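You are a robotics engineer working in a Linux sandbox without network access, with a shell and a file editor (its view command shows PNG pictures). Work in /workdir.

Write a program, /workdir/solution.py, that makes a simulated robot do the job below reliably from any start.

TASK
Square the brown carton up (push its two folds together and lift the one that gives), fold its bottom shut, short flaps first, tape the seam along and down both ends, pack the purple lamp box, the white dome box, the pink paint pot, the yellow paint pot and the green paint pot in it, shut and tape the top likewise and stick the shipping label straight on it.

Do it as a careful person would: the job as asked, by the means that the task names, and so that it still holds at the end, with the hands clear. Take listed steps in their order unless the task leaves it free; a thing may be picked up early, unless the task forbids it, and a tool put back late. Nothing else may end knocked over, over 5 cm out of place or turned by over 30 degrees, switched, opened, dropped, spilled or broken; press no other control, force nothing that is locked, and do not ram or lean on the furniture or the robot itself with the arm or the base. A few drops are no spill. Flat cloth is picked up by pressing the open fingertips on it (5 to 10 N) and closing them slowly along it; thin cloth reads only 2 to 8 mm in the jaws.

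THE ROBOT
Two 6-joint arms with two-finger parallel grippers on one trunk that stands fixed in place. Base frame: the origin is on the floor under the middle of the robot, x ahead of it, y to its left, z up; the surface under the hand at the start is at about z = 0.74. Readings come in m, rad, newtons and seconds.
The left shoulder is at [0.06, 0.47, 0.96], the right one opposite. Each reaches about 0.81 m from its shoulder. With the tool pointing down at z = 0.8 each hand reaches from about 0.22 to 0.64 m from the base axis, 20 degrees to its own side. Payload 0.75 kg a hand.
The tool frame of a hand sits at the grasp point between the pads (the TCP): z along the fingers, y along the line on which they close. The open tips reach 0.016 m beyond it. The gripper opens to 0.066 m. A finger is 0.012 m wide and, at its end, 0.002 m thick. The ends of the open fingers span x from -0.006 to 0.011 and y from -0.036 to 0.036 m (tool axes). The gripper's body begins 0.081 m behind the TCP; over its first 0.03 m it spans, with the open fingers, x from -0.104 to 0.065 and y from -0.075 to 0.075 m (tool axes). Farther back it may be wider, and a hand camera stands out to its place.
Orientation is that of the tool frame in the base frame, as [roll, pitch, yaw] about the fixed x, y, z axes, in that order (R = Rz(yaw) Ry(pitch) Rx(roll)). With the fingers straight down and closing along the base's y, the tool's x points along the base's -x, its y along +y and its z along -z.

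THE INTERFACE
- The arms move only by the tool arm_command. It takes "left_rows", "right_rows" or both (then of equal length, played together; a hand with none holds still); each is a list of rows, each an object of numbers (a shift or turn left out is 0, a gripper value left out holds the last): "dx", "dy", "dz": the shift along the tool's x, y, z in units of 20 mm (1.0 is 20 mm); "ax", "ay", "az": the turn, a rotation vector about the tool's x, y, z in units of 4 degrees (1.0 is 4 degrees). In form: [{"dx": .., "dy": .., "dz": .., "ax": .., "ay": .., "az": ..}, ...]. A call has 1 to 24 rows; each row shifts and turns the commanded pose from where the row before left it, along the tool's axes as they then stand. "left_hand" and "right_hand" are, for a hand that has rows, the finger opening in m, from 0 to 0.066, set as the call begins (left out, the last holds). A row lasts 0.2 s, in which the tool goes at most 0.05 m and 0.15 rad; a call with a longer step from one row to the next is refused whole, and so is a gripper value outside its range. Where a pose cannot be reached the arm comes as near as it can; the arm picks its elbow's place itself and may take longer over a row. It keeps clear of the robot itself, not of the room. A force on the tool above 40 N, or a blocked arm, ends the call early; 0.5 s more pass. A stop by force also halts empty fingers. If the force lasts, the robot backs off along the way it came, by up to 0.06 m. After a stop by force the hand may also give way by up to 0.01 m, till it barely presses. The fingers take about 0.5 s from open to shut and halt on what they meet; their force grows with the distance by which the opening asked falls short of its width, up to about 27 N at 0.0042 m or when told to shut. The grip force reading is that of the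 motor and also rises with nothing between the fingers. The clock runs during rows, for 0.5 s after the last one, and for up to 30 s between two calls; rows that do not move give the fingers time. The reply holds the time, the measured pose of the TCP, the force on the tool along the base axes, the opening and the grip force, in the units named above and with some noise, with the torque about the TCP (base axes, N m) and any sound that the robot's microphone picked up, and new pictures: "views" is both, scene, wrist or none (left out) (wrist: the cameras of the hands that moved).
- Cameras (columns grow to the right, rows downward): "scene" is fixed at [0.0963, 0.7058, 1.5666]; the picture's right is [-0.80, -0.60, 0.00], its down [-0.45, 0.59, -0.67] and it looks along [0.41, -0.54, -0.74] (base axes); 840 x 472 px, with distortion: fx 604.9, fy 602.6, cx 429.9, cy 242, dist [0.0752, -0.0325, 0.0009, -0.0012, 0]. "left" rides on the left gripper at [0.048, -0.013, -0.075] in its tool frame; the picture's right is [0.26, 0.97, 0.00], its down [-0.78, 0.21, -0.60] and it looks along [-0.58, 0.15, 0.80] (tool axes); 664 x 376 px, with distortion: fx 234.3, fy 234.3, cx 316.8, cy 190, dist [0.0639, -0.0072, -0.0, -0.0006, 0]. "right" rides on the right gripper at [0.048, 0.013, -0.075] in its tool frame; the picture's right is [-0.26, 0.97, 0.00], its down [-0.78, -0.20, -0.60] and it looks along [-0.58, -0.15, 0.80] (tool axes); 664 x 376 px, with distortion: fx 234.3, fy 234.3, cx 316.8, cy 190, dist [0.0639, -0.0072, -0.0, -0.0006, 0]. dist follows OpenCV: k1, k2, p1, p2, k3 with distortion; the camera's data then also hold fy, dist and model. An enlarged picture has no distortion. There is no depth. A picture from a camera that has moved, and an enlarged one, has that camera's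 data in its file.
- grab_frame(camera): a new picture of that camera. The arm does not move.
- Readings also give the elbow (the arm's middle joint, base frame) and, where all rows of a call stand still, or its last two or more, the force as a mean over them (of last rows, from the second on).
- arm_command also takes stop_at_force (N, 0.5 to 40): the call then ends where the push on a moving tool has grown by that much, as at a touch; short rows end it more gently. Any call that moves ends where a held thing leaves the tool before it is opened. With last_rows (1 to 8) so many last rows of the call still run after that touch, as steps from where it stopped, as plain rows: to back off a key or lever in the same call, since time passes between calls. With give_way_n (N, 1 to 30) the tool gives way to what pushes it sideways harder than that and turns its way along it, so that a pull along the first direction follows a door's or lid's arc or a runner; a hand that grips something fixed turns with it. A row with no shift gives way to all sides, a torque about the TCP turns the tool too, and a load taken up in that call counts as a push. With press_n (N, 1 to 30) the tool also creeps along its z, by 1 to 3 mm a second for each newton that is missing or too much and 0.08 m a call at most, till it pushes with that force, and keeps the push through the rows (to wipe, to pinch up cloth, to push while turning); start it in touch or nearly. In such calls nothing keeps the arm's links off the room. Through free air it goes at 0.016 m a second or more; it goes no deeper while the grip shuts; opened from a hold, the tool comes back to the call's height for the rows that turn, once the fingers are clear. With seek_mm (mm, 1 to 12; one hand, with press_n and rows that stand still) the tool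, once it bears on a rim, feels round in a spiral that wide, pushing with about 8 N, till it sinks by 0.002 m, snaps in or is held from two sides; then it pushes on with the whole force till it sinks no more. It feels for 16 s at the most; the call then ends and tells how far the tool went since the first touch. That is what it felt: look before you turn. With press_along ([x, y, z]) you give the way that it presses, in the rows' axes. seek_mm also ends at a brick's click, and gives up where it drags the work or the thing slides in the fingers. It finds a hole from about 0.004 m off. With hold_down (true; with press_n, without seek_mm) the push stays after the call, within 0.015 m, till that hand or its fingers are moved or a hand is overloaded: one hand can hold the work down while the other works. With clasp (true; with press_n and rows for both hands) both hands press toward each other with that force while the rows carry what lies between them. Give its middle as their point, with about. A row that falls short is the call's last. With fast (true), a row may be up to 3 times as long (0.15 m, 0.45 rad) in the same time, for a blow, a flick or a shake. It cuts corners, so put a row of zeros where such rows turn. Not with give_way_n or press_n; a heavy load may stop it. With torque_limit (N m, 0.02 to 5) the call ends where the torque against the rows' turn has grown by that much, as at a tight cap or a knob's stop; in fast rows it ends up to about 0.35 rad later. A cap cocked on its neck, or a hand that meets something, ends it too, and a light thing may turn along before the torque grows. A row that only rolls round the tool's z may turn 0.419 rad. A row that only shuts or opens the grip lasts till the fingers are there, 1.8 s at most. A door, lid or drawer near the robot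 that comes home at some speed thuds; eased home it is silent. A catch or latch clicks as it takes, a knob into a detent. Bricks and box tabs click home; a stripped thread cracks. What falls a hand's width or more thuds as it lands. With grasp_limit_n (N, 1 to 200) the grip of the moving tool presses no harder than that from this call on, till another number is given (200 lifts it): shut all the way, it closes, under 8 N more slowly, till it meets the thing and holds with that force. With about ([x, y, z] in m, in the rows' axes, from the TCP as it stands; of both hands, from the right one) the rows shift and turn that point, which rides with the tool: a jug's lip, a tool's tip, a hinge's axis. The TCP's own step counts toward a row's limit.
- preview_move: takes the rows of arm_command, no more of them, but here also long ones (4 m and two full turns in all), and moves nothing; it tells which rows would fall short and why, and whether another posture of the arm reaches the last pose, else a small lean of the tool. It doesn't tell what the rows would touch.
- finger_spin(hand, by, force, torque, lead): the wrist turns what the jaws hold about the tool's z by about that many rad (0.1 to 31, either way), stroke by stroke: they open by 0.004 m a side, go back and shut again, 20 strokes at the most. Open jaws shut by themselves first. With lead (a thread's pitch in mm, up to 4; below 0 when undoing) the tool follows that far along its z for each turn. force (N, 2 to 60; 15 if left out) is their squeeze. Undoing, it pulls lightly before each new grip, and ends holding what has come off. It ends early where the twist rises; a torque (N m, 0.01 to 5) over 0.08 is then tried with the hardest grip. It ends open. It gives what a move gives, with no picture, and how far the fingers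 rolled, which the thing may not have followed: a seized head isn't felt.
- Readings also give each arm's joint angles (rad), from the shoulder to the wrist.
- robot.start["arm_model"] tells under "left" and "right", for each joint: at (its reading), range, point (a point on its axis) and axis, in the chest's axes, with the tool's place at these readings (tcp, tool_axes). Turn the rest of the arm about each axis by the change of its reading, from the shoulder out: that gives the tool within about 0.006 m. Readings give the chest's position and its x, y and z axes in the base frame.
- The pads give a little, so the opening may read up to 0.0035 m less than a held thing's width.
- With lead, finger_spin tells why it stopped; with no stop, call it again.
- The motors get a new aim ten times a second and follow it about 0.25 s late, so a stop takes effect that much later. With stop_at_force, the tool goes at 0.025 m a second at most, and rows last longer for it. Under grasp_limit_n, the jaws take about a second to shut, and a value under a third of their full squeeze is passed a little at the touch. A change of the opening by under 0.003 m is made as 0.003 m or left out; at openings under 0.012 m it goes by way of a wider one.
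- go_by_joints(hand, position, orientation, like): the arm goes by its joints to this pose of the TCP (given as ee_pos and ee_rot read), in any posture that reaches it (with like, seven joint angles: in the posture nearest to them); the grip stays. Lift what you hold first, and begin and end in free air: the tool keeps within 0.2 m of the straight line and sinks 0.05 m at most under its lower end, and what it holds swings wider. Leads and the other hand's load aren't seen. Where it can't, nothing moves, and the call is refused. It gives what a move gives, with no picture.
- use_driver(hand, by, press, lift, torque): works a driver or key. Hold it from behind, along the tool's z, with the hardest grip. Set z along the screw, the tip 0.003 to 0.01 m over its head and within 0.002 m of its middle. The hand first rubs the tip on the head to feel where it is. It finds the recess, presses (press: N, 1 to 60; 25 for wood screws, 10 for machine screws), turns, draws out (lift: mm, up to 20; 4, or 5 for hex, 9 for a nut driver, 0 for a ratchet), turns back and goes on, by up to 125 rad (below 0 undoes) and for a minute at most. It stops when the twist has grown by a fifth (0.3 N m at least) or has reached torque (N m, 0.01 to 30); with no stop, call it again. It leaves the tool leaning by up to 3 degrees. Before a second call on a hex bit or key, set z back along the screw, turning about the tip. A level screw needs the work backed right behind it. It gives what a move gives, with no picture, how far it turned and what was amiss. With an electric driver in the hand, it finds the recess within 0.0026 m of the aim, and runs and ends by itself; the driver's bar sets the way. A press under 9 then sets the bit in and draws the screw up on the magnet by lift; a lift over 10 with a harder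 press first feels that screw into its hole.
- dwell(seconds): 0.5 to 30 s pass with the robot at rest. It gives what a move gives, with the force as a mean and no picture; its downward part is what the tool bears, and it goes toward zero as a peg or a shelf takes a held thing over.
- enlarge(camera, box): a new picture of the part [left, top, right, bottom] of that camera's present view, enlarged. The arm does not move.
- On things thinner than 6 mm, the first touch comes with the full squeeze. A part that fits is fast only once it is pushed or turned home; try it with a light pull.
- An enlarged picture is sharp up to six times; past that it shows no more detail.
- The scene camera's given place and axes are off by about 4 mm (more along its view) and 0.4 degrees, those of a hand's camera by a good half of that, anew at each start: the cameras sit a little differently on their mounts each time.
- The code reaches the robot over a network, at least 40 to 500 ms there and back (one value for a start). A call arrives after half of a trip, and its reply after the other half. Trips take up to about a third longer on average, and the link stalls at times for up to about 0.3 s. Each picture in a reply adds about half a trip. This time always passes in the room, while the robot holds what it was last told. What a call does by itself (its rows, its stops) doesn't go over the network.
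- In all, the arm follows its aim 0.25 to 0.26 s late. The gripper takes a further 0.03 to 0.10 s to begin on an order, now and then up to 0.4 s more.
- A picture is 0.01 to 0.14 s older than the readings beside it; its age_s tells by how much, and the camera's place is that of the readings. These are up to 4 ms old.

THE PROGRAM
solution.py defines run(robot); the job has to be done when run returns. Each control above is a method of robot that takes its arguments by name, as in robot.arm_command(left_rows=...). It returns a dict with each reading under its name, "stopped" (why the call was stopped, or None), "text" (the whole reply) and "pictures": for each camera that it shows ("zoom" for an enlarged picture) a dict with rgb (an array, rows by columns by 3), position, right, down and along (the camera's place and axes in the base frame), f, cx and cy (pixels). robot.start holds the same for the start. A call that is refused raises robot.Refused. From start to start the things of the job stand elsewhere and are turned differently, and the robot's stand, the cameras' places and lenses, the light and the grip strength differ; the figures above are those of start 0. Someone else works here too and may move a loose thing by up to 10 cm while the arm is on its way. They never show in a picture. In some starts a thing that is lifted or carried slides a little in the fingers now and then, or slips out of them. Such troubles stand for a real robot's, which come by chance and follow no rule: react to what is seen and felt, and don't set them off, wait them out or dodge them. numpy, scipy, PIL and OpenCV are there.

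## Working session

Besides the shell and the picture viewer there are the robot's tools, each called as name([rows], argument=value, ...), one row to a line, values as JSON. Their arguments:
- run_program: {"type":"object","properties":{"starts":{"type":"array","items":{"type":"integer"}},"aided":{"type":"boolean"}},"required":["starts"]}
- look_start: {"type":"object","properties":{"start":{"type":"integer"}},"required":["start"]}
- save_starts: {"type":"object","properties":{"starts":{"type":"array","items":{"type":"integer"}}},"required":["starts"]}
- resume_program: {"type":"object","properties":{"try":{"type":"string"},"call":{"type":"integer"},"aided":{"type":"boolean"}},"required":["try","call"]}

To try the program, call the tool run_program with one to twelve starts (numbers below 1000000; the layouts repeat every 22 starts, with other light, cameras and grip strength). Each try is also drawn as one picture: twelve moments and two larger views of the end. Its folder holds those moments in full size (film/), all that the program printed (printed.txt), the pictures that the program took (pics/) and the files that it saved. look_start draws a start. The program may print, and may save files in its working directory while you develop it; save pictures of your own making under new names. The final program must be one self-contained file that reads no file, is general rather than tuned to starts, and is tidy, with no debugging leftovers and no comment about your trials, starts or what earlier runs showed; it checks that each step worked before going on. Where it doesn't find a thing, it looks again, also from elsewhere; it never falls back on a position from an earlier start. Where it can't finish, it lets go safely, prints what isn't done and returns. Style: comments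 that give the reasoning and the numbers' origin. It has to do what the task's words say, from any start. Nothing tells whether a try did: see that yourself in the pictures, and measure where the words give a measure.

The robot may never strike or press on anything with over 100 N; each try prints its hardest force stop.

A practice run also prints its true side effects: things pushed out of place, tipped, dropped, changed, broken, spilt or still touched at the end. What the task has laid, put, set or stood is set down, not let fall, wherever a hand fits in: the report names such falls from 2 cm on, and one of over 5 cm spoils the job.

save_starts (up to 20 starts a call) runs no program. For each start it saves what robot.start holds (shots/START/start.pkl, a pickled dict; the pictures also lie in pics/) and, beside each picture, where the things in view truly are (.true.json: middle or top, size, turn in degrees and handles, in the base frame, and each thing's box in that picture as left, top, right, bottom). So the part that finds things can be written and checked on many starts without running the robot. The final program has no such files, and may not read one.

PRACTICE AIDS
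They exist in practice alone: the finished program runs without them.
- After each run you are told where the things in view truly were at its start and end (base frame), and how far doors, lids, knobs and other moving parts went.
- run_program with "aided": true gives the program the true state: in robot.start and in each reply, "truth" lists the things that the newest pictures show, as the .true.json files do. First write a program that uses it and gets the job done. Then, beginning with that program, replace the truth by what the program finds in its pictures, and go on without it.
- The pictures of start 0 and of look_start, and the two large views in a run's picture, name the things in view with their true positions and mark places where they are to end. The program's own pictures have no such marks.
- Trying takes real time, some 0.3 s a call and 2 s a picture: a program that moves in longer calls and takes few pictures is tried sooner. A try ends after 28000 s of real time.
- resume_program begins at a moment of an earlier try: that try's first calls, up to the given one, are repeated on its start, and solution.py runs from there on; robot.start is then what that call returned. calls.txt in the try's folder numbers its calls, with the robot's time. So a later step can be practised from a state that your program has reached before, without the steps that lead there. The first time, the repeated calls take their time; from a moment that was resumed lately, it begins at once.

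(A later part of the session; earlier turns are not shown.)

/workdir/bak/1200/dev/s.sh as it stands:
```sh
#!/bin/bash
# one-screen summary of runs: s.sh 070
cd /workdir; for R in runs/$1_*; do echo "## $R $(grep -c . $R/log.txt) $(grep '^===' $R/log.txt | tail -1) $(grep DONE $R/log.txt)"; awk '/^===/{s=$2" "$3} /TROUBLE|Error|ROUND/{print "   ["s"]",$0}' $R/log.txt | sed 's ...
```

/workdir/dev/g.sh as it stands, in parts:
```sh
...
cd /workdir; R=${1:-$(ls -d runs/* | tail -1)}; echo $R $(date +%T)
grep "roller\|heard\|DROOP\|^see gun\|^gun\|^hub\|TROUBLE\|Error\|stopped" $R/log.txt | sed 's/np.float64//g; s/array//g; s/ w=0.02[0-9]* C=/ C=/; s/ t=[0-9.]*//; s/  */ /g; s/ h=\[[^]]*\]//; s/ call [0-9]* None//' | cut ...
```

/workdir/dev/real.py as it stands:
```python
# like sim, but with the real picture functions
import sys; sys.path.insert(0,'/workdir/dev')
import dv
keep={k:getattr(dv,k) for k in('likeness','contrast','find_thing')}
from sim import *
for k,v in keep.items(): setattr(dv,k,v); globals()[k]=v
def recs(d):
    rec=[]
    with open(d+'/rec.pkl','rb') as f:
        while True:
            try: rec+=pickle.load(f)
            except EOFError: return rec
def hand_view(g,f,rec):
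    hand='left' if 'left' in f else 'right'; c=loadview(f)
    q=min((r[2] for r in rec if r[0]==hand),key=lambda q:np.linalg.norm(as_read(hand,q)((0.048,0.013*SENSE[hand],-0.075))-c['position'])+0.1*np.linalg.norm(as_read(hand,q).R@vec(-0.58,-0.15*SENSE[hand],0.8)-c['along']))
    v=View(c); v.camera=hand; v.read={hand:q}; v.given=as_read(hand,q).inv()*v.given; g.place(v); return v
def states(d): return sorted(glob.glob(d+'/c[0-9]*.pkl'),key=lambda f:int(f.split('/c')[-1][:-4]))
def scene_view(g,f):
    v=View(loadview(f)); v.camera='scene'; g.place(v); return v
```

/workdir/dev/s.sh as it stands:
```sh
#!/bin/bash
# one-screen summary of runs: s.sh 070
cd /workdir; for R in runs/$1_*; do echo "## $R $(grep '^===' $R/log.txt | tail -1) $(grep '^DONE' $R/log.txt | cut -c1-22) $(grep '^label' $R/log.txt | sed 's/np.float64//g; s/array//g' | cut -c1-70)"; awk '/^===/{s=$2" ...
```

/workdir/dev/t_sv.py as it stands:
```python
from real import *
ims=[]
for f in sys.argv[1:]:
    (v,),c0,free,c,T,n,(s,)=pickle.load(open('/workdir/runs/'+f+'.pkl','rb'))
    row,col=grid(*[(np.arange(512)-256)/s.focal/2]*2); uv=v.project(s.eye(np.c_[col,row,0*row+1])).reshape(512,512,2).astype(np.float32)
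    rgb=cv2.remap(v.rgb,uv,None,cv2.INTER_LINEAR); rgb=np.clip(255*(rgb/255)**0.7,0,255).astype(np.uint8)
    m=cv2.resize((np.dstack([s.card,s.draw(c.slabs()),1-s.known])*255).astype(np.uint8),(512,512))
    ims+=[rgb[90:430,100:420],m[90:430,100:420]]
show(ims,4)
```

```bash
cd /workdir; N=12 dev/s.sh 102; for s in 60 75 80; do echo "## $s"; grep -E "SAW n=|^===" runs/102_start$s/log.txt | tail -24 | cut -c1-200; done
```

```text
## runs/102_start60 === 2 fold_short_flaps n 83 clock 210.1  
   [2 fold_short_flaps] TROUBLE 93 the carton is not as it should be fold_short_flaps:82 push_flaps:44 confirm_carton:230 see_carton:224
   [2 fold_short_flaps] TROUBLE 109 the carton is not as it should be fold_short_flaps:82 push_flaps:44 confirm_carton:230 see_carton:224
   [2 fold_short_flaps] TROUBLE 125 the carton is not as it should be fold_short_flaps:82 push_flaps:44 confirm_carton:230 see_carton:224
   [2 fold_short_flaps] TROUBLE 139 the carton was moved fold_short_flaps:82 push_flaps:44 confirm_carton:234
   [2 fold_short_flaps] TROUBLE 151 the carton was moved fold_short_flaps:82 push_flaps:44 confirm_carton:234
   [2 fold_short_flaps] TROUBLE 169 a move was stopped (stopped in row 3 (left hand): the force on the tool passed its limit at 40 N (the readings are from after the stop
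   [2 fold_short_flaps] TROUBLE 189 a flap does not give fold_short_flaps:82 push_flaps:66
   [2 fold_short_flaps] dv.Trouble: the step failed each time
## runs/102_start75 === 8 pack lamp n 300 clock 824.2 DONE 880.8 cpu 117.083 
   [0 square] TROUBLE 49 the pink was moved square:217 clear:137 carry:112 pick_up:70 see_thing:264
   [0 square] TROUBLE 67 a move was stopped (stopped in row 6 (left hand): the held thing left the tool; the commanded pose is now the measured one) square:217 clear:137 
## runs/102_start80 === 15 fold_long_flaps n 433 clock 1116.5  
   [15 fold_long_flaps] TROUBLE 439 the left hand finds no room fold_long_flaps:86 push_flaps:41 flap_track:33 best_chain:148
   [15 fold_long_flaps] TROUBLE 442 the left hand finds no room fold_long_flaps:86 push_flaps:41 flap_track:33 best_chain:148
   [15 fold_long_flaps] TROUBLE 445 the left hand finds no room fold_long_flaps:86 push_flaps:41 flap_track:33 best_chain:148
   [15 fold_long_flaps] TROUBLE 448 the left hand finds no room fold_long_flaps:86 push_flaps:41 flap_track:33 best_chain:148
   [15 fold_long_flaps] TROUBLE 451 the left hand finds no room fold_long_flaps:86 push_flaps:41 flap_track:33 best_chain:148
   [15 fold_long_flaps] TROUBLE 454 the left hand finds no room fold_long_flaps:86 push_flaps:41 flap_track:33 best_chain:148
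   [15 fold_long_flaps] TROUBLE 457 the left hand finds no room fold_long_flaps:86 push_flaps:41 flap_track:33 best_chain:148
   [15 fold_long_flaps] dv.Trouble: the step failed each time
## 60
=== 0 square n 25 clock 58.6
   SAW n=26 d=0.003 moved=2 mid=[0.415 0.009 0.747] open=2.0  | err=[22.7 -3.1 20.3] [-12.1  85.8  17.1] true open=2 
   SAW n=47 d=0.012 moved=1 mid=[0.416 0.009 0.747] open=2.0  | err=[ 1.8 -2.7 -0. ] [0.  0.  0.2] true open=2 
   SAW n=70 d=0.004 moved=5 mid=[ 0.422 -0.029  0.829] open=94.1  | err=[-0.2 -1.1  0.5] [0.1 0.2 0.1] true open=94 
=== 1 stand_up -1 n 70 clock 185.6
   SAW n=71 d=0.003 moved=0 mid=[ 0.422 -0.029  0.829] open=94.3  | err=[-0.2 -1.4  0.5] [0.1 0.2 0.2] true open=94 
   SAW n=76 d=0.004 moved=0 mid=[ 0.422 -0.029  0.829] open=94.2  | err=[ 0.  -1.5  0.4] [ 0.   0.1 -0. ] true open=94 
=== 2 fold_short_flaps n 83 clock 210.1
   SAW n=85 d=0.007 moved=4 mid=[ 0.389 -0.026  0.876] open=89.9 f-1=-0 b-1=-0 | err=[ 0.6 -2.8 -0.2] [ 0.  -0.  -0.3] true open=90 0 0
   SAW n=93 d=0.122 moved=42 mid=[ 0.392 -0.068  0.876] open=67.0 f-1=-0 b-1=-10 | err=[  3.2 -44.4  -0.3] [ -0.    0.  -55.7] true open=90 0 0
   SAW n=102 d=0.007 moved=42 mid=[ 0.389 -0.026  0.876] open=90.0 f-1=0 b-1=-0 | err=[ 0.4 -2.2 -0.2] [-0.   0.  -0.2] true open=90 0 0
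   SAW n=109 d=0.124 moved=42 mid=[ 0.392 -0.068  0.876] open=67.0 f-1=0 b-1=-10 | err=[  3.3 -44.5  -0.3] [ -0.    0.  -55.5] true open=90 0 0
   SAW n=118 d=0.006 moved=42 mid=[ 0.389 -0.026  0.876] open=90.0 f-1=0 b-1=-0 | err=[ 0.4 -2.5 -0.2] [-0.   0.  -0.3] true open=90 0 0
   SAW n=125 d=0.124 moved=42 mid=[ 0.392 -0.068  0.876] open=66.7 f-1=0 b-1=-10 | err=[  3.1 -44.1  -0.3] [ -0.    0.  -55.4] true open=90 0 0
   SAW n=134 d=0.007 moved=42 mid=[ 0.389 -0.026  0.876] open=90.0 f-1=3 b-1=0 | err=[ 0.6 -2.4 -0.2] [-0.   0.  -0.3] true open=90 0 0
   SAW n=139 d=0.083 moved=17 mid=[ 0.395 -0.042  0.876] open=91.0 f-1=3 b-1=3 | err=[  5.7 -18.6  -0.3] [-0.   0.  -0.2] true open=90 0 0
   SAW n=146 d=0.007 moved=17 mid=[ 0.389 -0.026  0.876] open=89.9 f-1=4 b-1=0 | err=[ 0.6 -2.6 -0.3] [ 0.   0.  -0.3] true open=90 0 0
   SAW n=151 d=0.083 moved=17 mid=[ 0.395 -0.043  0.876] open=90.9 f-1=4 b-1=4 | err=[  5.8 -19.1  -0.3] [-0.   0.  -0.2] true open=90 0 0
   SAW n=158 d=0.007 moved=17 mid=[ 0.39  -0.026  0.876] open=89.9 f-1=4 b-1=0 | err=[ 0.6 -2.8 -0.2] [-0.   0.  -0.3] true open=90 0 0
   SAW n=163 d=0.083 moved=17 mid=[ 0.395 -0.042  0.876] open=91.0 f-1=4 b-1=4 | err=[  5.8 -18.8  -0.3] [-0.   0.  -0.2] true open=90 0 0
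   SAW n=177 d=0.007 moved=41 mid=[ 0.407 -0.063  0.876] open=89.4 f-1=3 b-1=-1 | err=[ 0.6 -1.4 -0.2] [-0.  -0.  -0.3] true open=88 -0 -0
   SAW n=182 d=0.048 moved=3 mid=[ 0.409 -0.066  0.876] open=90.4 f-1=1 b-1=-1 | err=[ 2.  -4.  -0.2] [-0.1 -0.   0.2] true open=88 -0 -0
## 75
   SAW n=130 d=0.001 moved=0 mid=[ 0.401 -0.099  0.829] open=93.7  | err=[1.6 0.7 0.5] [ 0.  -0.  -0.2] true open=94 
=== 2 fold_short_flaps n 137 clock 339.8
   SAW n=139 d=0.002 moved=8 mid=[ 0.393 -0.023  0.876] open=90.2 f-1=1 b-1=-0 | err=[ 2.1  1.2 -0.1] [-0.   0.  -0.3] true open=90 0 0
   SAW n=146 d=0.003 moved=1 mid=[ 0.394 -0.022  0.876] open=90.0 f-1=2 b-1=1 | err=[ 2.9  2.  -0.3] [ 0.  -0.   0.3] true open=90 0 0
=== 3 fold_long_flaps n 152 clock 396.1
   SAW n=158 d=0.004 moved=1 mid=[ 0.392 -0.023  0.876] open=90.9 f-1=2 b-1=-1 | err=[ 1.8  0.7 -0.1] [-0.1  0.1  0.5] true open=91 1 0
   SAW n=164 d=0.011 moved=1 mid=[ 0.392 -0.022  0.876] open=90.4 f-1=1 b-1=-0 | err=[ 1.4  1.2 -0.2] [0.  0.1 0.6] true open=91 0 0
=== 4 tape n 167 clock 453.7
   SAW n=171 d=0.007 moved=2 mid=[ 0.394 -0.025  0.876] open=90.7 f-1=51 b-1=53 | err=[ 2.9  1.9 -0.2] [0.  0.1 0.2] true open=91 53 47
   SAW n=175 d=0.007 moved=0 mid=[ 0.393 -0.025  0.876] open=90.5 f-1=52 b-1=54 | err=[ 2.7  1.5 -0.3] [-0.  -0.   0.4] true open=91 53 47
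   SAW n=235 d=0.005 moved=2 mid=[ 0.393 -0.023  0.876] open=90.6 f-1=74 b-1=79 | err=[ 2.2  1.1 -0.1] [-0.   0.1  0.3] true open=91 80 90
=== 5 lay_down n 235 clock 649.6
   SAW n=236 d=0.004 moved=0 mid=[ 0.393 -0.023  0.876] open=90.8 f-1=90 b-1=90 | err=[ 2.2  1.3 -0.1] [-0.   0.1  0.3] true open=91 90 90
   SAW n=243 d=0.004 moved=0 mid=[ 0.393 -0.022  0.876] open=90.4 f-1=90 b-1=90 | err=[ 2.   1.4 -0.2] [0.1 0.1 0.3] true open=91 90 90
=== 6 stand_up 1 n 260 clock 718.3
   SAW n=265 d=0.006 moved=18 mid=[0.469 0.007 0.829] open=91.0  | err=[2.2 0.6 0.6] [-0.2 -0.1 -0.4] true open=91 
   SAW n=274 d=0.007 moved=0 mid=[0.469 0.007 0.829] open=90.9  | err=[ 2.  -0.3  0.5] [-0.  -0.2 -1. ] true open=91 
=== 7 splay n 281 clock 764.1
   SAW n=285 d=0.004 moved=7 mid=[ 0.397 -0.007  0.793] open=89.8 f1=0 b1=0 | err=[0.9 2.3 0.8] [0.  0.1 0.4] true open=89 0 0
   SAW n=291 d=0.009 moved=0 mid=[ 0.397 -0.007  0.793] open=89.6 f1=0 b1=0 | err=[1.4 0.7 0.7] [ 0.  -0.  -0.6] true open=91 0 0
   SAW n=298 d=0.003 moved=5 mid=[ 0.392 -0.01   0.793] open=90.0 f1=-45 b1=-42 | err=[1.6 1.5 0.8] [ 0.  -0.1 -0.1] true open=90 -44 -44
=== 8 pack lamp n 300 clock 824.2
   SAW n=301 d=0.003 moved=0 mid=[ 0.392 -0.01   0.793] open=90.0 f1=-44 b1=-42 | err=[1.5 1.5 0.8] [ 0.  -0.1 -0.2] true open=90 -44 -42
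   SAW n=329 d=0.004 moved=1 mid=[ 0.393 -0.009  0.793] open=90.0 f1=-44 b1=-42 | err=[0.7 1.6 0.9] [-0.   0.  -0.4] true open=90 -44 -42
## 80
=== 8 pack lamp n 271 clock 772.2
   SAW n=272 d=0.014 moved=0 mid=[ 0.405 -0.012  0.793] open=90.4 f1=-42 b1=-63 | err=[-0.4  1.5  1.3] [-0.4  0.  -0.6] true open=90 -42 -55
=== 9 pack dome n 294 clock 817.9
   SAW n=296 d=0.014 moved=0 mid=[ 0.405 -0.012  0.793] open=90.3 f1=-42 b1=-72 | err=[-0.2  1.5  1.3] [-0.4  0.  -0.5] true open=90 -42 -63
=== 10 pack pink n 320 clock 864.8
   SAW n=322 d=0.017 moved=5 mid=[ 0.409 -0.009  0.793] open=90.2 f1=-42 b1=-78 | err=[0.6 2.6 0.1] [ 0.5 -0.  -0.4] true open=90 -42 -72
=== 11 pack yellow n 346 clock 914.0
   SAW n=348 d=0.017 moved=0 mid=[ 0.409 -0.009  0.793] open=90.2 f1=-41 b1=-79 | err=[0.5 2.5 0. ] [ 0.6 -0.  -0.3] true open=90 -42 -78
=== 12 pack green n 366 clock 952.4
   SAW n=369 d=0.016 moved=1 mid=[ 0.41  -0.008  0.793] open=90.2 f1=-42 b1=-79 | err=[0.3 1.4 1. ] [-0.1 -0.  -0.6] true open=91 -42 -79
=== 13 make_way n 393 clock 1000.6
   SAW n=395 d=0.016 moved=3 mid=[ 0.413 -0.007  0.793] open=90.1 f1=-42 b1=-78 | err=[0.6 1.3 0.8] [ 0.  -0.  -0.5] true open=91 -42 -79
   SAW n=414 d=0.018 moved=0 mid=[ 0.413 -0.006  0.793] open=90.2 f1=-41 b1=-78 | err=[0.7 1.6 0.8] [ 0.  -0.  -0.6] true open=91 -42 -78
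=== 14 fold_short_flaps n 419 clock 1058.8
   SAW n=422 d=0.017 moved=0 mid=[ 0.413 -0.006  0.793] open=90.2 f1=-41 b1=-78 | err=[0.6 1.4 0.8] [ 0.  -0.  -0.5] true open=91 -42 -78
   SAW n=429 d=0.029 moved=1 mid=[ 0.413 -0.006  0.793] open=89.9 f1=-40 b1=-76 | err=[1.2 1.2 0.6] [-0.   0.  -0.8] true open=91 -42 -42
=== 15 fold_long_flaps n 433 clock 1116.5
   SAW n=437 d=0.014 moved=0 mid=[ 0.413 -0.006  0.793] open=90.0 f1=-42 b1=-78 | err=[0.9 1.6 0.9] [ 0.1  0.1 -0.4] true open=91 -42 -78
   SAW n=440 d=0.017 moved=0 mid=[ 0.413 -0.007  0.793] open=90.0 f1=-43 b1=-78 | err=[0.7 1.4 0.9] [ 0.1  0.1 -0.4] true open=91 -42 -78
   SAW n=443 d=0.014 moved=0 mid=[ 0.413 -0.006  0.793] open=90.0 f1=-42 b1=-78 | err=[0.6 1.5 0.9] [ 0.1  0.1 -0.4] true open=91 -42 -78
   SAW n=446 d=0.015 moved=0 mid=[ 0.413 -0.007  0.793] open=90.0 f1=-43 b1=-78 | err=[0.7 1.3 0.9] [ 0.1  0.1 -0.3] true open=91 -42 -78
   SAW n=449 d=0.016 moved=0 mid=[ 0.413 -0.007  0.793] open=90.1 f1=-43 b1=-78 | err=[0.6 1.4 0.9] [ 0.1  0.1 -0.3] true open=91 -42 -78
   SAW n=452 d=0.016 moved=0 mid=[ 0.413 -0.007  0.793] open=90.0 f1=-42 b1=-78 | err=[0.5 1.4 0.9] [ 0.1  0.1 -0.4] true open=91 -42 -78
   SAW n=455 d=0.015 moved=0 mid=[ 0.413 -0.006  0.793] open=90.0 f1=-43 b1=-78 | err=[0.6 1.5 0.9] [ 0.1  0.1 -0.3] true open=91 -42 -78
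```

```bash
cd /workdir/dev; python t_sv.py 102_start60/see085 102_start60/see093 102_start60/see139 102_start60/see182 102_start80/see272 102_start80/see437 2>&1 | tail -3
```

```text
(no output)
```

View /workdir/v/m1.png

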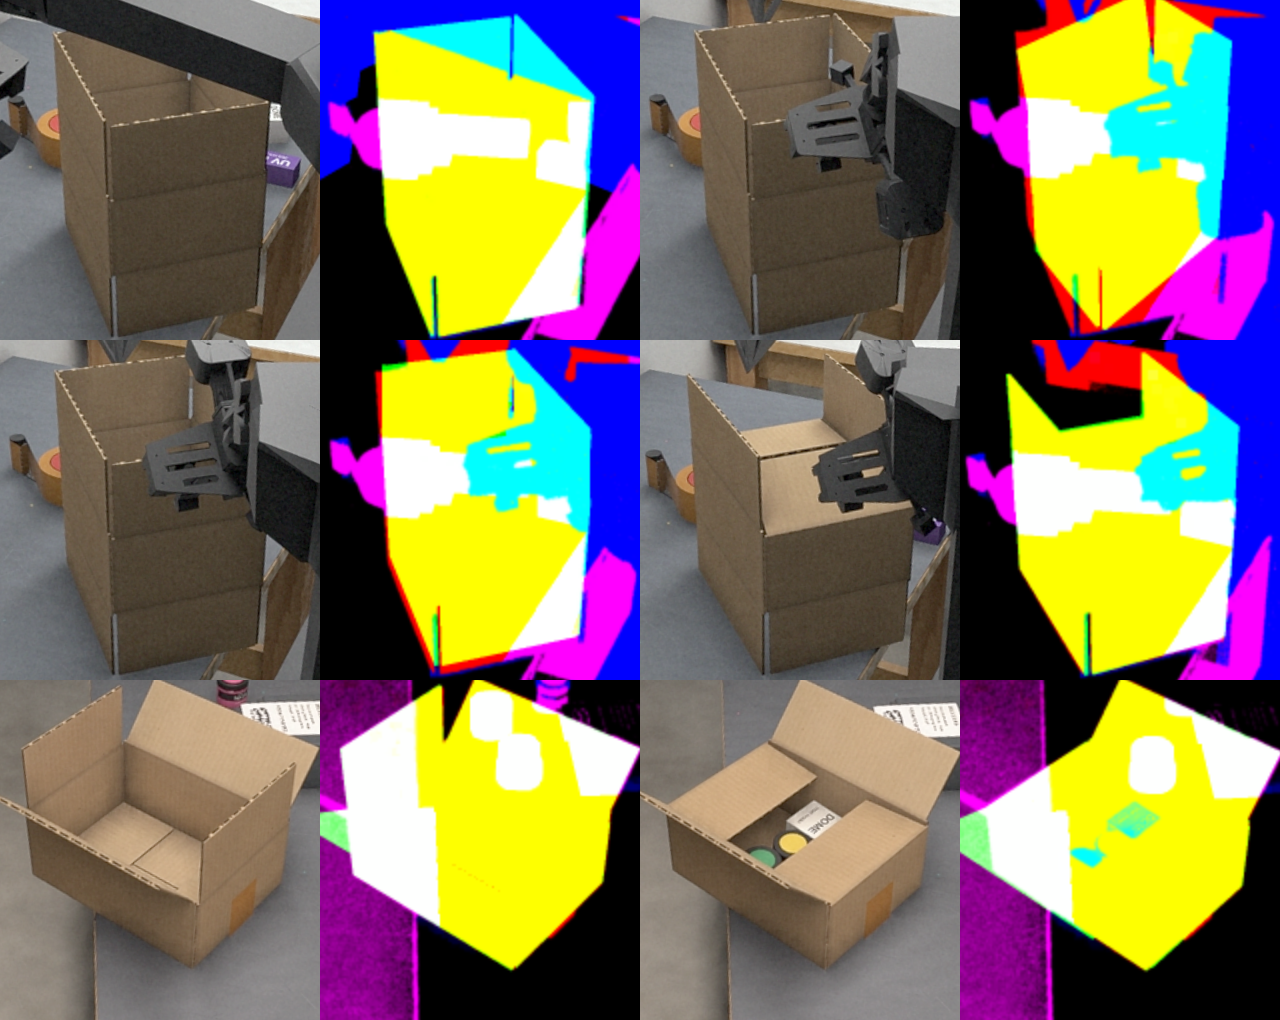

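```bash
cd /workdir; grep -nE "^flap" runs/102_start60/log.txt | cut -c1-260; awk '/SAW n=163/{p=1} p' runs/102_start60/log.txt | sed 's/np.float64//g' | cut -c1-230 | head -50; grep -hE "^flap left (left|right)" runs/100_*/log.txt | cut -c1-240 | awk 'NR%2==1' | head -12
```

```text
82:flap left left 7.32 [[-0.6, 0.0, -0.8], [-0.6, 0.0, -0.8], [-0.6, 0.0, -0.8], [-0.6, 0.0, -0.8], [-0.5, -0.0, -0.9], [-0.5, -0.0, -0.9], [-0.3, -0.0, -0.9], [-0.2, -0.0, -1.0], [-0.0, 0.0, -1.0], [0.0, -0.0, -1.0]]
83:flap right right 7.27 [[0.7, -0.3, -0.6], [0.8, -0.2, -0.6], [0.8, -0.2, -0.6], [0.8, -0.2, -0.6], [0.8, -0.2, -0.6], [0.6, -0.0, -0.8], [0.5, 0.0, -0.9], [0.2, -0.0, -1.0], [0.0, -0.0, -1.0], [-0.0, -0.0, -1.0]]
95:flap left left 7.54 [[-0.6, 0.0, -0.8], [-0.6, 0.0, -0.8], [-0.6, 0.0, -0.8], [-0.6, 0.0, -0.8], [-0.5, 0.0, -0.9], [-0.5, 0.0, -0.9], [-0.3, 0.0, -0.9], [-0.2, 0.0, -1.0], [0.0, -0.0, -1.0], [0.0, -0.0, -1.0]]
96:flap right right 7.56 [[0.7, -0.3, -0.6], [0.8, -0.2, -0.6], [0.8, -0.2, -0.6], [0.8, -0.2, -0.6], [0.8, -0.2, -0.6], [0.6, -0.0, -0.8], [0.5, 0.0, -0.9], [0.2, -0.0, -1.0], [-0.0, 0.0, -1.0], [-0.0, 0.0, -1.0]]
108:flap left left 7.59 [[-0.6, 0.0, -0.8], [-0.6, 0.0, -0.8], [-0.6, 0.0, -0.8], [-0.6, 0.0, -0.8], [-0.5, 0.0, -0.9], [-0.5, -0.0, -0.9], [-0.3, 0.0, -0.9], [-0.2, -0.0, -1.0], [0.0, -0.0, -1.0], [0.0, -0.0, -1.0]]
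109:flap right right 7.6 [[0.7, -0.3, -0.6], [0.8, -0.2, -0.6], [0.8, -0.2, -0.6], [0.8, -0.2, -0.6], [0.8, -0.2, -0.6], [0.6, -0.0, -0.8], [0.5, -0.0, -0.9], [0.2, 0.0, -1.0], [0.0, 0.0, -1.0], [0.0, 0.0, -1.0]]
121:flap left left 8.12 [[-0.7, 0.0, -0.7], [-0.7, 0.0, -0.7], [-0.7, 0.0, -0.7], [-0.7, 0.0, -0.7], [-0.6, 0.0, -0.8], [-0.6, 0.0, -0.8], [-0.5, -0.0, -0.9], [-0.2, 0.0, -1.0], [0.0, -0.0, -1.0], [0.0, -0.0, -1.0]]
122:flap right right 7.57 [[0.7, -0.3, -0.6], [0.8, -0.2, -0.6], [0.8, -0.2, -0.6], [0.8, -0.2, -0.6], [0.6, -0.0, -0.8], [0.5, 0.0, -0.9], [0.3, 0.0, -0.9], [0.2, -0.0, -1.0], [-0.0, -0.0, -1.0], [0.0, 0.0, -1.0]]
134:flap left left 9.07 [[-0.7, 0.0, -0.7], [-0.7, 0.0, -0.7], [-0.7, 0.0, -0.7], [-0.7, 0.0, -0.7], [-0.6, 0.0, -0.8], [-0.6, 0.0, -0.8], [-0.5, 0.0, -0.9], [-0.2, 0.0, -1.0], [0.0, -0.0, -1.0], [-0.0, -0.0, -1.0]]
135:flap right right 8.35 [[0.7, -0.3, -0.6], [0.8, -0.2, -0.6], [0.8, -0.2, -0.6], [0.8, -0.2, -0.6], [0.6, -0.0, -0.8], [0.5, 0.0, -0.9], [0.3, 0.0, -0.9], [0.2, -0.0, -1.0], [-0.0, -0.0, -1.0], [0.0, -0.0, -1.0]]
147:flap left left 9.3 [[-0.7, 0.0, -0.7], [-0.7, 0.0, -0.7], [-0.7, 0.0, -0.7], [-0.7, 0.0, -0.7], [-0.6, 0.0, -0.8], [-0.6, 0.0, -0.8], [-0.5, -0.0, -0.9], [-0.3, 0.0, -0.9], [-0.2, 0.0, -1.0], [-0.0, 0.0, -1.0]]
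148:flap right right 8.55 [[0.7, -0.3, -0.6], [0.8, -0.2, -0.6], [0.8, -0.2, -0.6], [0.8, -0.2, -0.6], [0.6, -0.0, -0.8], [0.5, -0.0, -0.9], [0.3, -0.0, -0.9], [0.2, 0.0, -1.0], [-0.0, -0.0, -1.0], [-0.0, -0.0, -1.0]]
163:flap left left 9.41 [[-0.8, 0.0, -0.6], [-0.8, 0.0, -0.6], [-0.8, 0.0, -0.6], [-0.8, -0.0, -0.6], [-0.8, -0.0, -0.6], [-0.6, 0.0, -0.8], [-0.5, -0.0, -0.9], [-0.2, -0.0, -1.0], [-0.0, 0.0, -1.0], [0.0, -0.0, -1.0]]
164:flap right right 7.49 [[0.6, -0.5, -0.6], [0.6, -0.3, -0.7], [0.6, -0.3, -0.7], [0.5, -0.2, -0.9], [0.3, -0.0, -0.9], [0.2, -0.0, -1.0], [0.2, -0.0, -1.0], [0.2, -0.0, -1.0], [-0.0, -0.0, -1.0], [-0.0, -0.0, -1.0]]
   SAW n=163 d=0.083 moved=17 mid=[ 0.395 -0.042  0.876] open=91.0 f-1=4 b-1=4 | err=[  5.8 -18.8  -0.3] [-0.   0.  -0.2] true open=90 0 0
lags [21.9  8.2] [0. 0.]
lags [21.3 -1.4] [13.2  4.9]
   call 167 stopped in row 3 (left hand): the force on the tool passed its limit at 40 N (the readings are from after the stop); the commanded pose is now the measured one ['stopped in row 3 (left hand): the force on the tool pass
TROUBLE 169 a move was stopped (stopped in row 3 (left hand): the force on the tool passed its limit at 40 N (the readings are from after the stop); the commanded pose is now the measured one) fold_short_flaps:82 push_flaps:57 mov
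[trouble] n=169 t=444.2
   l p=[0.338 0.041 0.938] e=[0 1 0] a=[ 0.2 -0.   0.1] F=[ 5 -4  8] w=0.0401 eq=[ 0.   0.   0.  -0.1  0.1  0.1] q=[ 0.99  0.54  1.19 -0.02  1.35  2.79]
   r p=[ 0.45  -0.094  0.895] e=[-1  1 -1] a=[-0.   0.   0.2] F=[0 1 2] w=0.0 eq=[ 0.2  0.   0.1  0.  -0.1  0. ] q=[0.77 0.72 1.02 0.01 1.4  1.07]
   CARTON  n=169: c=[0.325, -0.096, 0.876] yaw=-43.0 tilt=90 Bb=2 Fb=-0 Lb=100 Rb=144 Rt=0 Bw=92 Lw=88 Rw=88
   SAW n=177 d=0.007 moved=41 mid=[ 0.407 -0.063  0.876] open=89.4 f-1=3 b-1=-1 | err=[ 0.6 -1.4 -0.2] [-0.  -0.  -0.3] true open=88 -0 -0
   ROUND lamp 179 moved None true [-2. -2.  0.]
   ROUND dome 179 moved [2. 1. 0.] true [  66. -108.    0.]
   ROUND gun 179 moved None true [ 1. -2.  0.]
SAVED fold_short_flaps_-1_6 after call 179
flap left left 9.41 [[-0.8, 0.0, -0.6], [-0.8, 0.0, -0.6], [-0.8, 0.0, -0.6], [-0.8, -0.0, -0.6], [-0.8, -0.0, -0.6], [-0.6, 0.0, -0.8], [-0.5, -0.0, -0.9], [-0.2, -0.0, -1.0], [-0.0, 0.0, -1.0], [0.0, -0.0, -1.0]]
flap right right 7.49 [[0.6, -0.5, -0.6], [0.6, -0.3, -0.7], [0.6, -0.3, -0.7], [0.5, -0.2, -0.9], [0.3, -0.0, -0.9], [0.2, -0.0, -1.0], [0.2, -0.0, -1.0], [0.2, -0.0, -1.0], [-0.0, -0.0, -1.0], [-0.0, -0.0, -1.0]]
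   SAW n=182 d=0.048 moved=3 mid=[ 0.409 -0.066  0.876] open=90.4 f-1=1 b-1=-1 | err=[ 2.  -4.  -0.2] [-0.1 -0.   0.2] true open=88 -0 -0
lags [26.4  7.4] [0. 0.]
lags [23.6  2.1] [14.   4.5]
[pushed] n=186 t=491.3
   l p=[ 0.352 -0.002  0.939] e=[16 -1 47] a=[-4.2 -4.2 -1.6] F=[ 8 -2 29] w=0.0398 eq=[-0.8 -4.1 -1.4 -1.4 -0.3 -2.3] q=[ 1.01  0.74  0.84 -0.02  1.5   2.85]
   r p=[ 0.476 -0.122  0.896] e=[-7  8 -1] a=[0.4 0.3 0.8] F=[-2  5  8] w=0.0 eq=[ 1.  -0.1  0.3  0.5 -0.3  0.1] q=[0.7  0.72 1.03 0.   1.4  0.91]
   CARTON  n=186: c=[0.339, -0.146, 0.878] yaw=-37.0 tilt=90 Bb=-5 Fb=-0 Lb=95 Rb=152 Bt=-3 Bw=92 Lw=88 Rw=88
TROUBLE 189 a flap does not give fold_short_flaps:82 push_flaps:66
[trouble] n=189 t=515.0
   l p=[ 0.34  -0.001  1.001] e=[-3  0 -3] a=[ 0.3  0.3 -0.2] F=[ 0  0 -3] w=0.0401 eq=[0.4 0.1 0.3 0.  0.1 0.1] q=[ 1.13  0.23  1.7  -0.68  0.47  1.67]
   r p=[ 0.474 -0.12   0.995] e=[ 2 -3 -1] a=[-0.1 -0.1 -0.1] F=[-8 -6 -4] w=0.0 eq=[-0.3  0.1 -0.  -0.2  0.1 -0.2] q=[0.58 0.79 0.61 0.35 1.82 0.61]
   CARTON  n=189: c=[0.35, -0.129, 0.876] yaw=-42.0 tilt=90 Bb=0 Fb=-0 Lb=58 Rb=93 Lt=-0 Bw=90 Lw=90 Rw=90
Traceback (most recent call last):
  File "/workdir/dev/dv.py", line 172, in run
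    try: f(robot)
         ~^^^^^^^
  File "solution.py", line 8, in run
    work(g,0,4 if y>0 else 9 if y>-0.75 else 16)
    ~~~~^^^^^^^^^^^^^^^^^^^^^^^^^^^^^^^^^^^^^^^^
  File "/workdir/dev/dv.py", line 193, in work
    g.k=k; t0=time.process_time(); log(f'=== {k} {st[1].__name__}',*st[2:],'n',g.n,'clock',g.reply['clock']); g.attempt(*st[1:])
                                                                                                              ~~~~~~~~~^^^^^^^^^
  File "/workdir/src/p_job.py", line 66, in attempt
    raise Trouble("the step failed each time")
dv.Trouble: the step failed each time

flap left left 8.19 [[-0.6, 0.0, -0.8], [-0.6, 0.0, -0.8], [-0.6, 0.0, -0.8], [-0.6, 0.0, -0.8], [-0.5, 0.0, -0.9], [-0.5, 0.0, -0.9], [-0.3, -0.0, -0.9], [-0.2, -0.0, -1.0], [0.0, -0.0, -1.0], [0.0, -0.0, -1.0]]
flap left left 6.25 [[-0.6, 0.0, -0.8], [-0.6, 0.0, -0.8], [-0.6, 0.0, -0.8], [-0.6, 0.0, -0.8], [-0.5, 0.0, -0.9], [-0.3, 0.0, -0.9], [-0.3, 0.0, -0.9], [-0.2, -0.0, -1.0], [-0.0, 0.0, -1.0], [0.0, -0.0, -1.0]]
flap left left 8.19 [[-0.7, 0.0, -0.7], [-0.7, 0.0, -0.7], [-0.7, 0.0, -0.7], [-0.6, 0.0, -0.8], [-0.5, -0.0, -0.9], [-0.5, 0.0, -0.9], [-0.3, -0.0, -0.9], [-0.2, -0.0, -1.0], [0.0, -0.0, -1.0], [0.0, -0.0, -1.0]]
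flap left left 9.0 [[-0.6, 0.0, -0.8], [-0.6, 0.0, -0.8], [-0.6, 0.0, -0.8], [-0.6, 0.0, -0.8], [-0.5, 0.0, -0.9], [-0.5, 0.0, -0.9], [-0.3, 0.0, -0.9], [-0.2, 0.0, -1.0], [-0.0, 0.0, -1.0], [0.0, -0.0, -1.0]]
flap left left 7.2 [[-0.6, -0.0, -0.8], [-0.6, -0.0, -0.8], [-0.6, -0.0, -0.8], [-0.6, 0.0, -0.8], [-0.5, -0.0, -0.9], [-0.3, -0.0, -0.9], [-0.3, -0.0, -0.9], [-0.2, 0.0, -1.0], [-0.0, 0.0, -1.0], [0.0, 0.0, -1.0]]
flap left left 7.65 [[-0.7, 0.0, -0.7], [-0.7, 0.0, -0.7], [-0.7, 0.0, -0.7], [-0.6, 0.0, -0.8], [-0.5, -0.0, -0.9], [-0.5, -0.0, -0.9], [-0.3, -0.0, -0.9], [-0.2, -0.0, -1.0], [0.0, 0.0, -1.0], [-0.0, 0.0, -1.0]]
flap left left 8.05 [[-0.6, -0.0, -0.8], [-0.6, -0.0, -0.8], [-0.6, -0.0, -0.8], [-0.6, 0.0, -0.8], [-0.5, 0.0, -0.9], [-0.5, 0.0, -0.9], [-0.3, 0.0, -0.9], [-0.2, -0.0, -1.0], [0.0, -0.0, -1.0], [0.0, -0.0, -1.0]]
flap left left 1.46 [[-0.5, 0.0, -0.9], [-0.5, 0.0, -0.9], [-0.5, 0.0, -0.9], [-0.5, -0.0, -0.9], [-0.5, 0.0, -0.9], [-0.3, -0.0, -0.9], [-0.2, 0.0, -1.0], [-0.2, -0.0, -1.0], [0.0, -0.0, -1.0], [0.0, -0.0, -1.0]]
flap left left 1.56 [[-0.5, -0.2, -0.9], [-0.5, -0.2, -0.9], [-0.5, -0.2, -0.9], [-0.5, -0.2, -0.9], [-0.5, -0.2, -0.9], [-0.5, -0.2, -0.9], [-0.3, -0.2, -0.9], [-0.2, -0.2, -1.0], [-0.0, 0.0, -1.0], [0.0, -0.0, -1.0]]
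flap left left 1.62 [[-0.5, -0.2, -0.9], [-0.5, -0.2, -0.9], [-0.5, -0.2, -0.9], [-0.5, -0.2, -0.9], [-0.5, -0.2, -0.9], [-0.3, -0.2, -0.9], [-0.2, -0.2, -1.0], [-0.2, -0.2, -1.0], [-0.0, -0.2, -1.0], [0.0, -0.2, -1.0]]
flap left left 1.41 [[-0.5, -0.0, -0.9], [-0.5, -0.0, -0.9], [-0.5, -0.0, -0.9], [-0.5, -0.0, -0.9], [-0.5, -0.0, -0.9], [-0.3, 0.0, -0.9], [-0.2, -0.0, -1.0], [-0.2, 0.0, -1.0], [0.0, -0.0, -1.0], [-0.0, 0.0, -1.0]]
flap left left 1.4 [[-0.5, 0.0, -0.9], [-0.5, 0.0, -0.9], [-0.5, -0.0, -0.9], [-0.5, 0.0, -0.9], [-0.5, 0.0, -0.9], [-0.5, 0.0, -0.9], [-0.3, -0.0, -0.9], [-0.2, 0.0, -1.0], [0.0, -0.0, -1.0], [0.0, -0.0, -1.0]]
```

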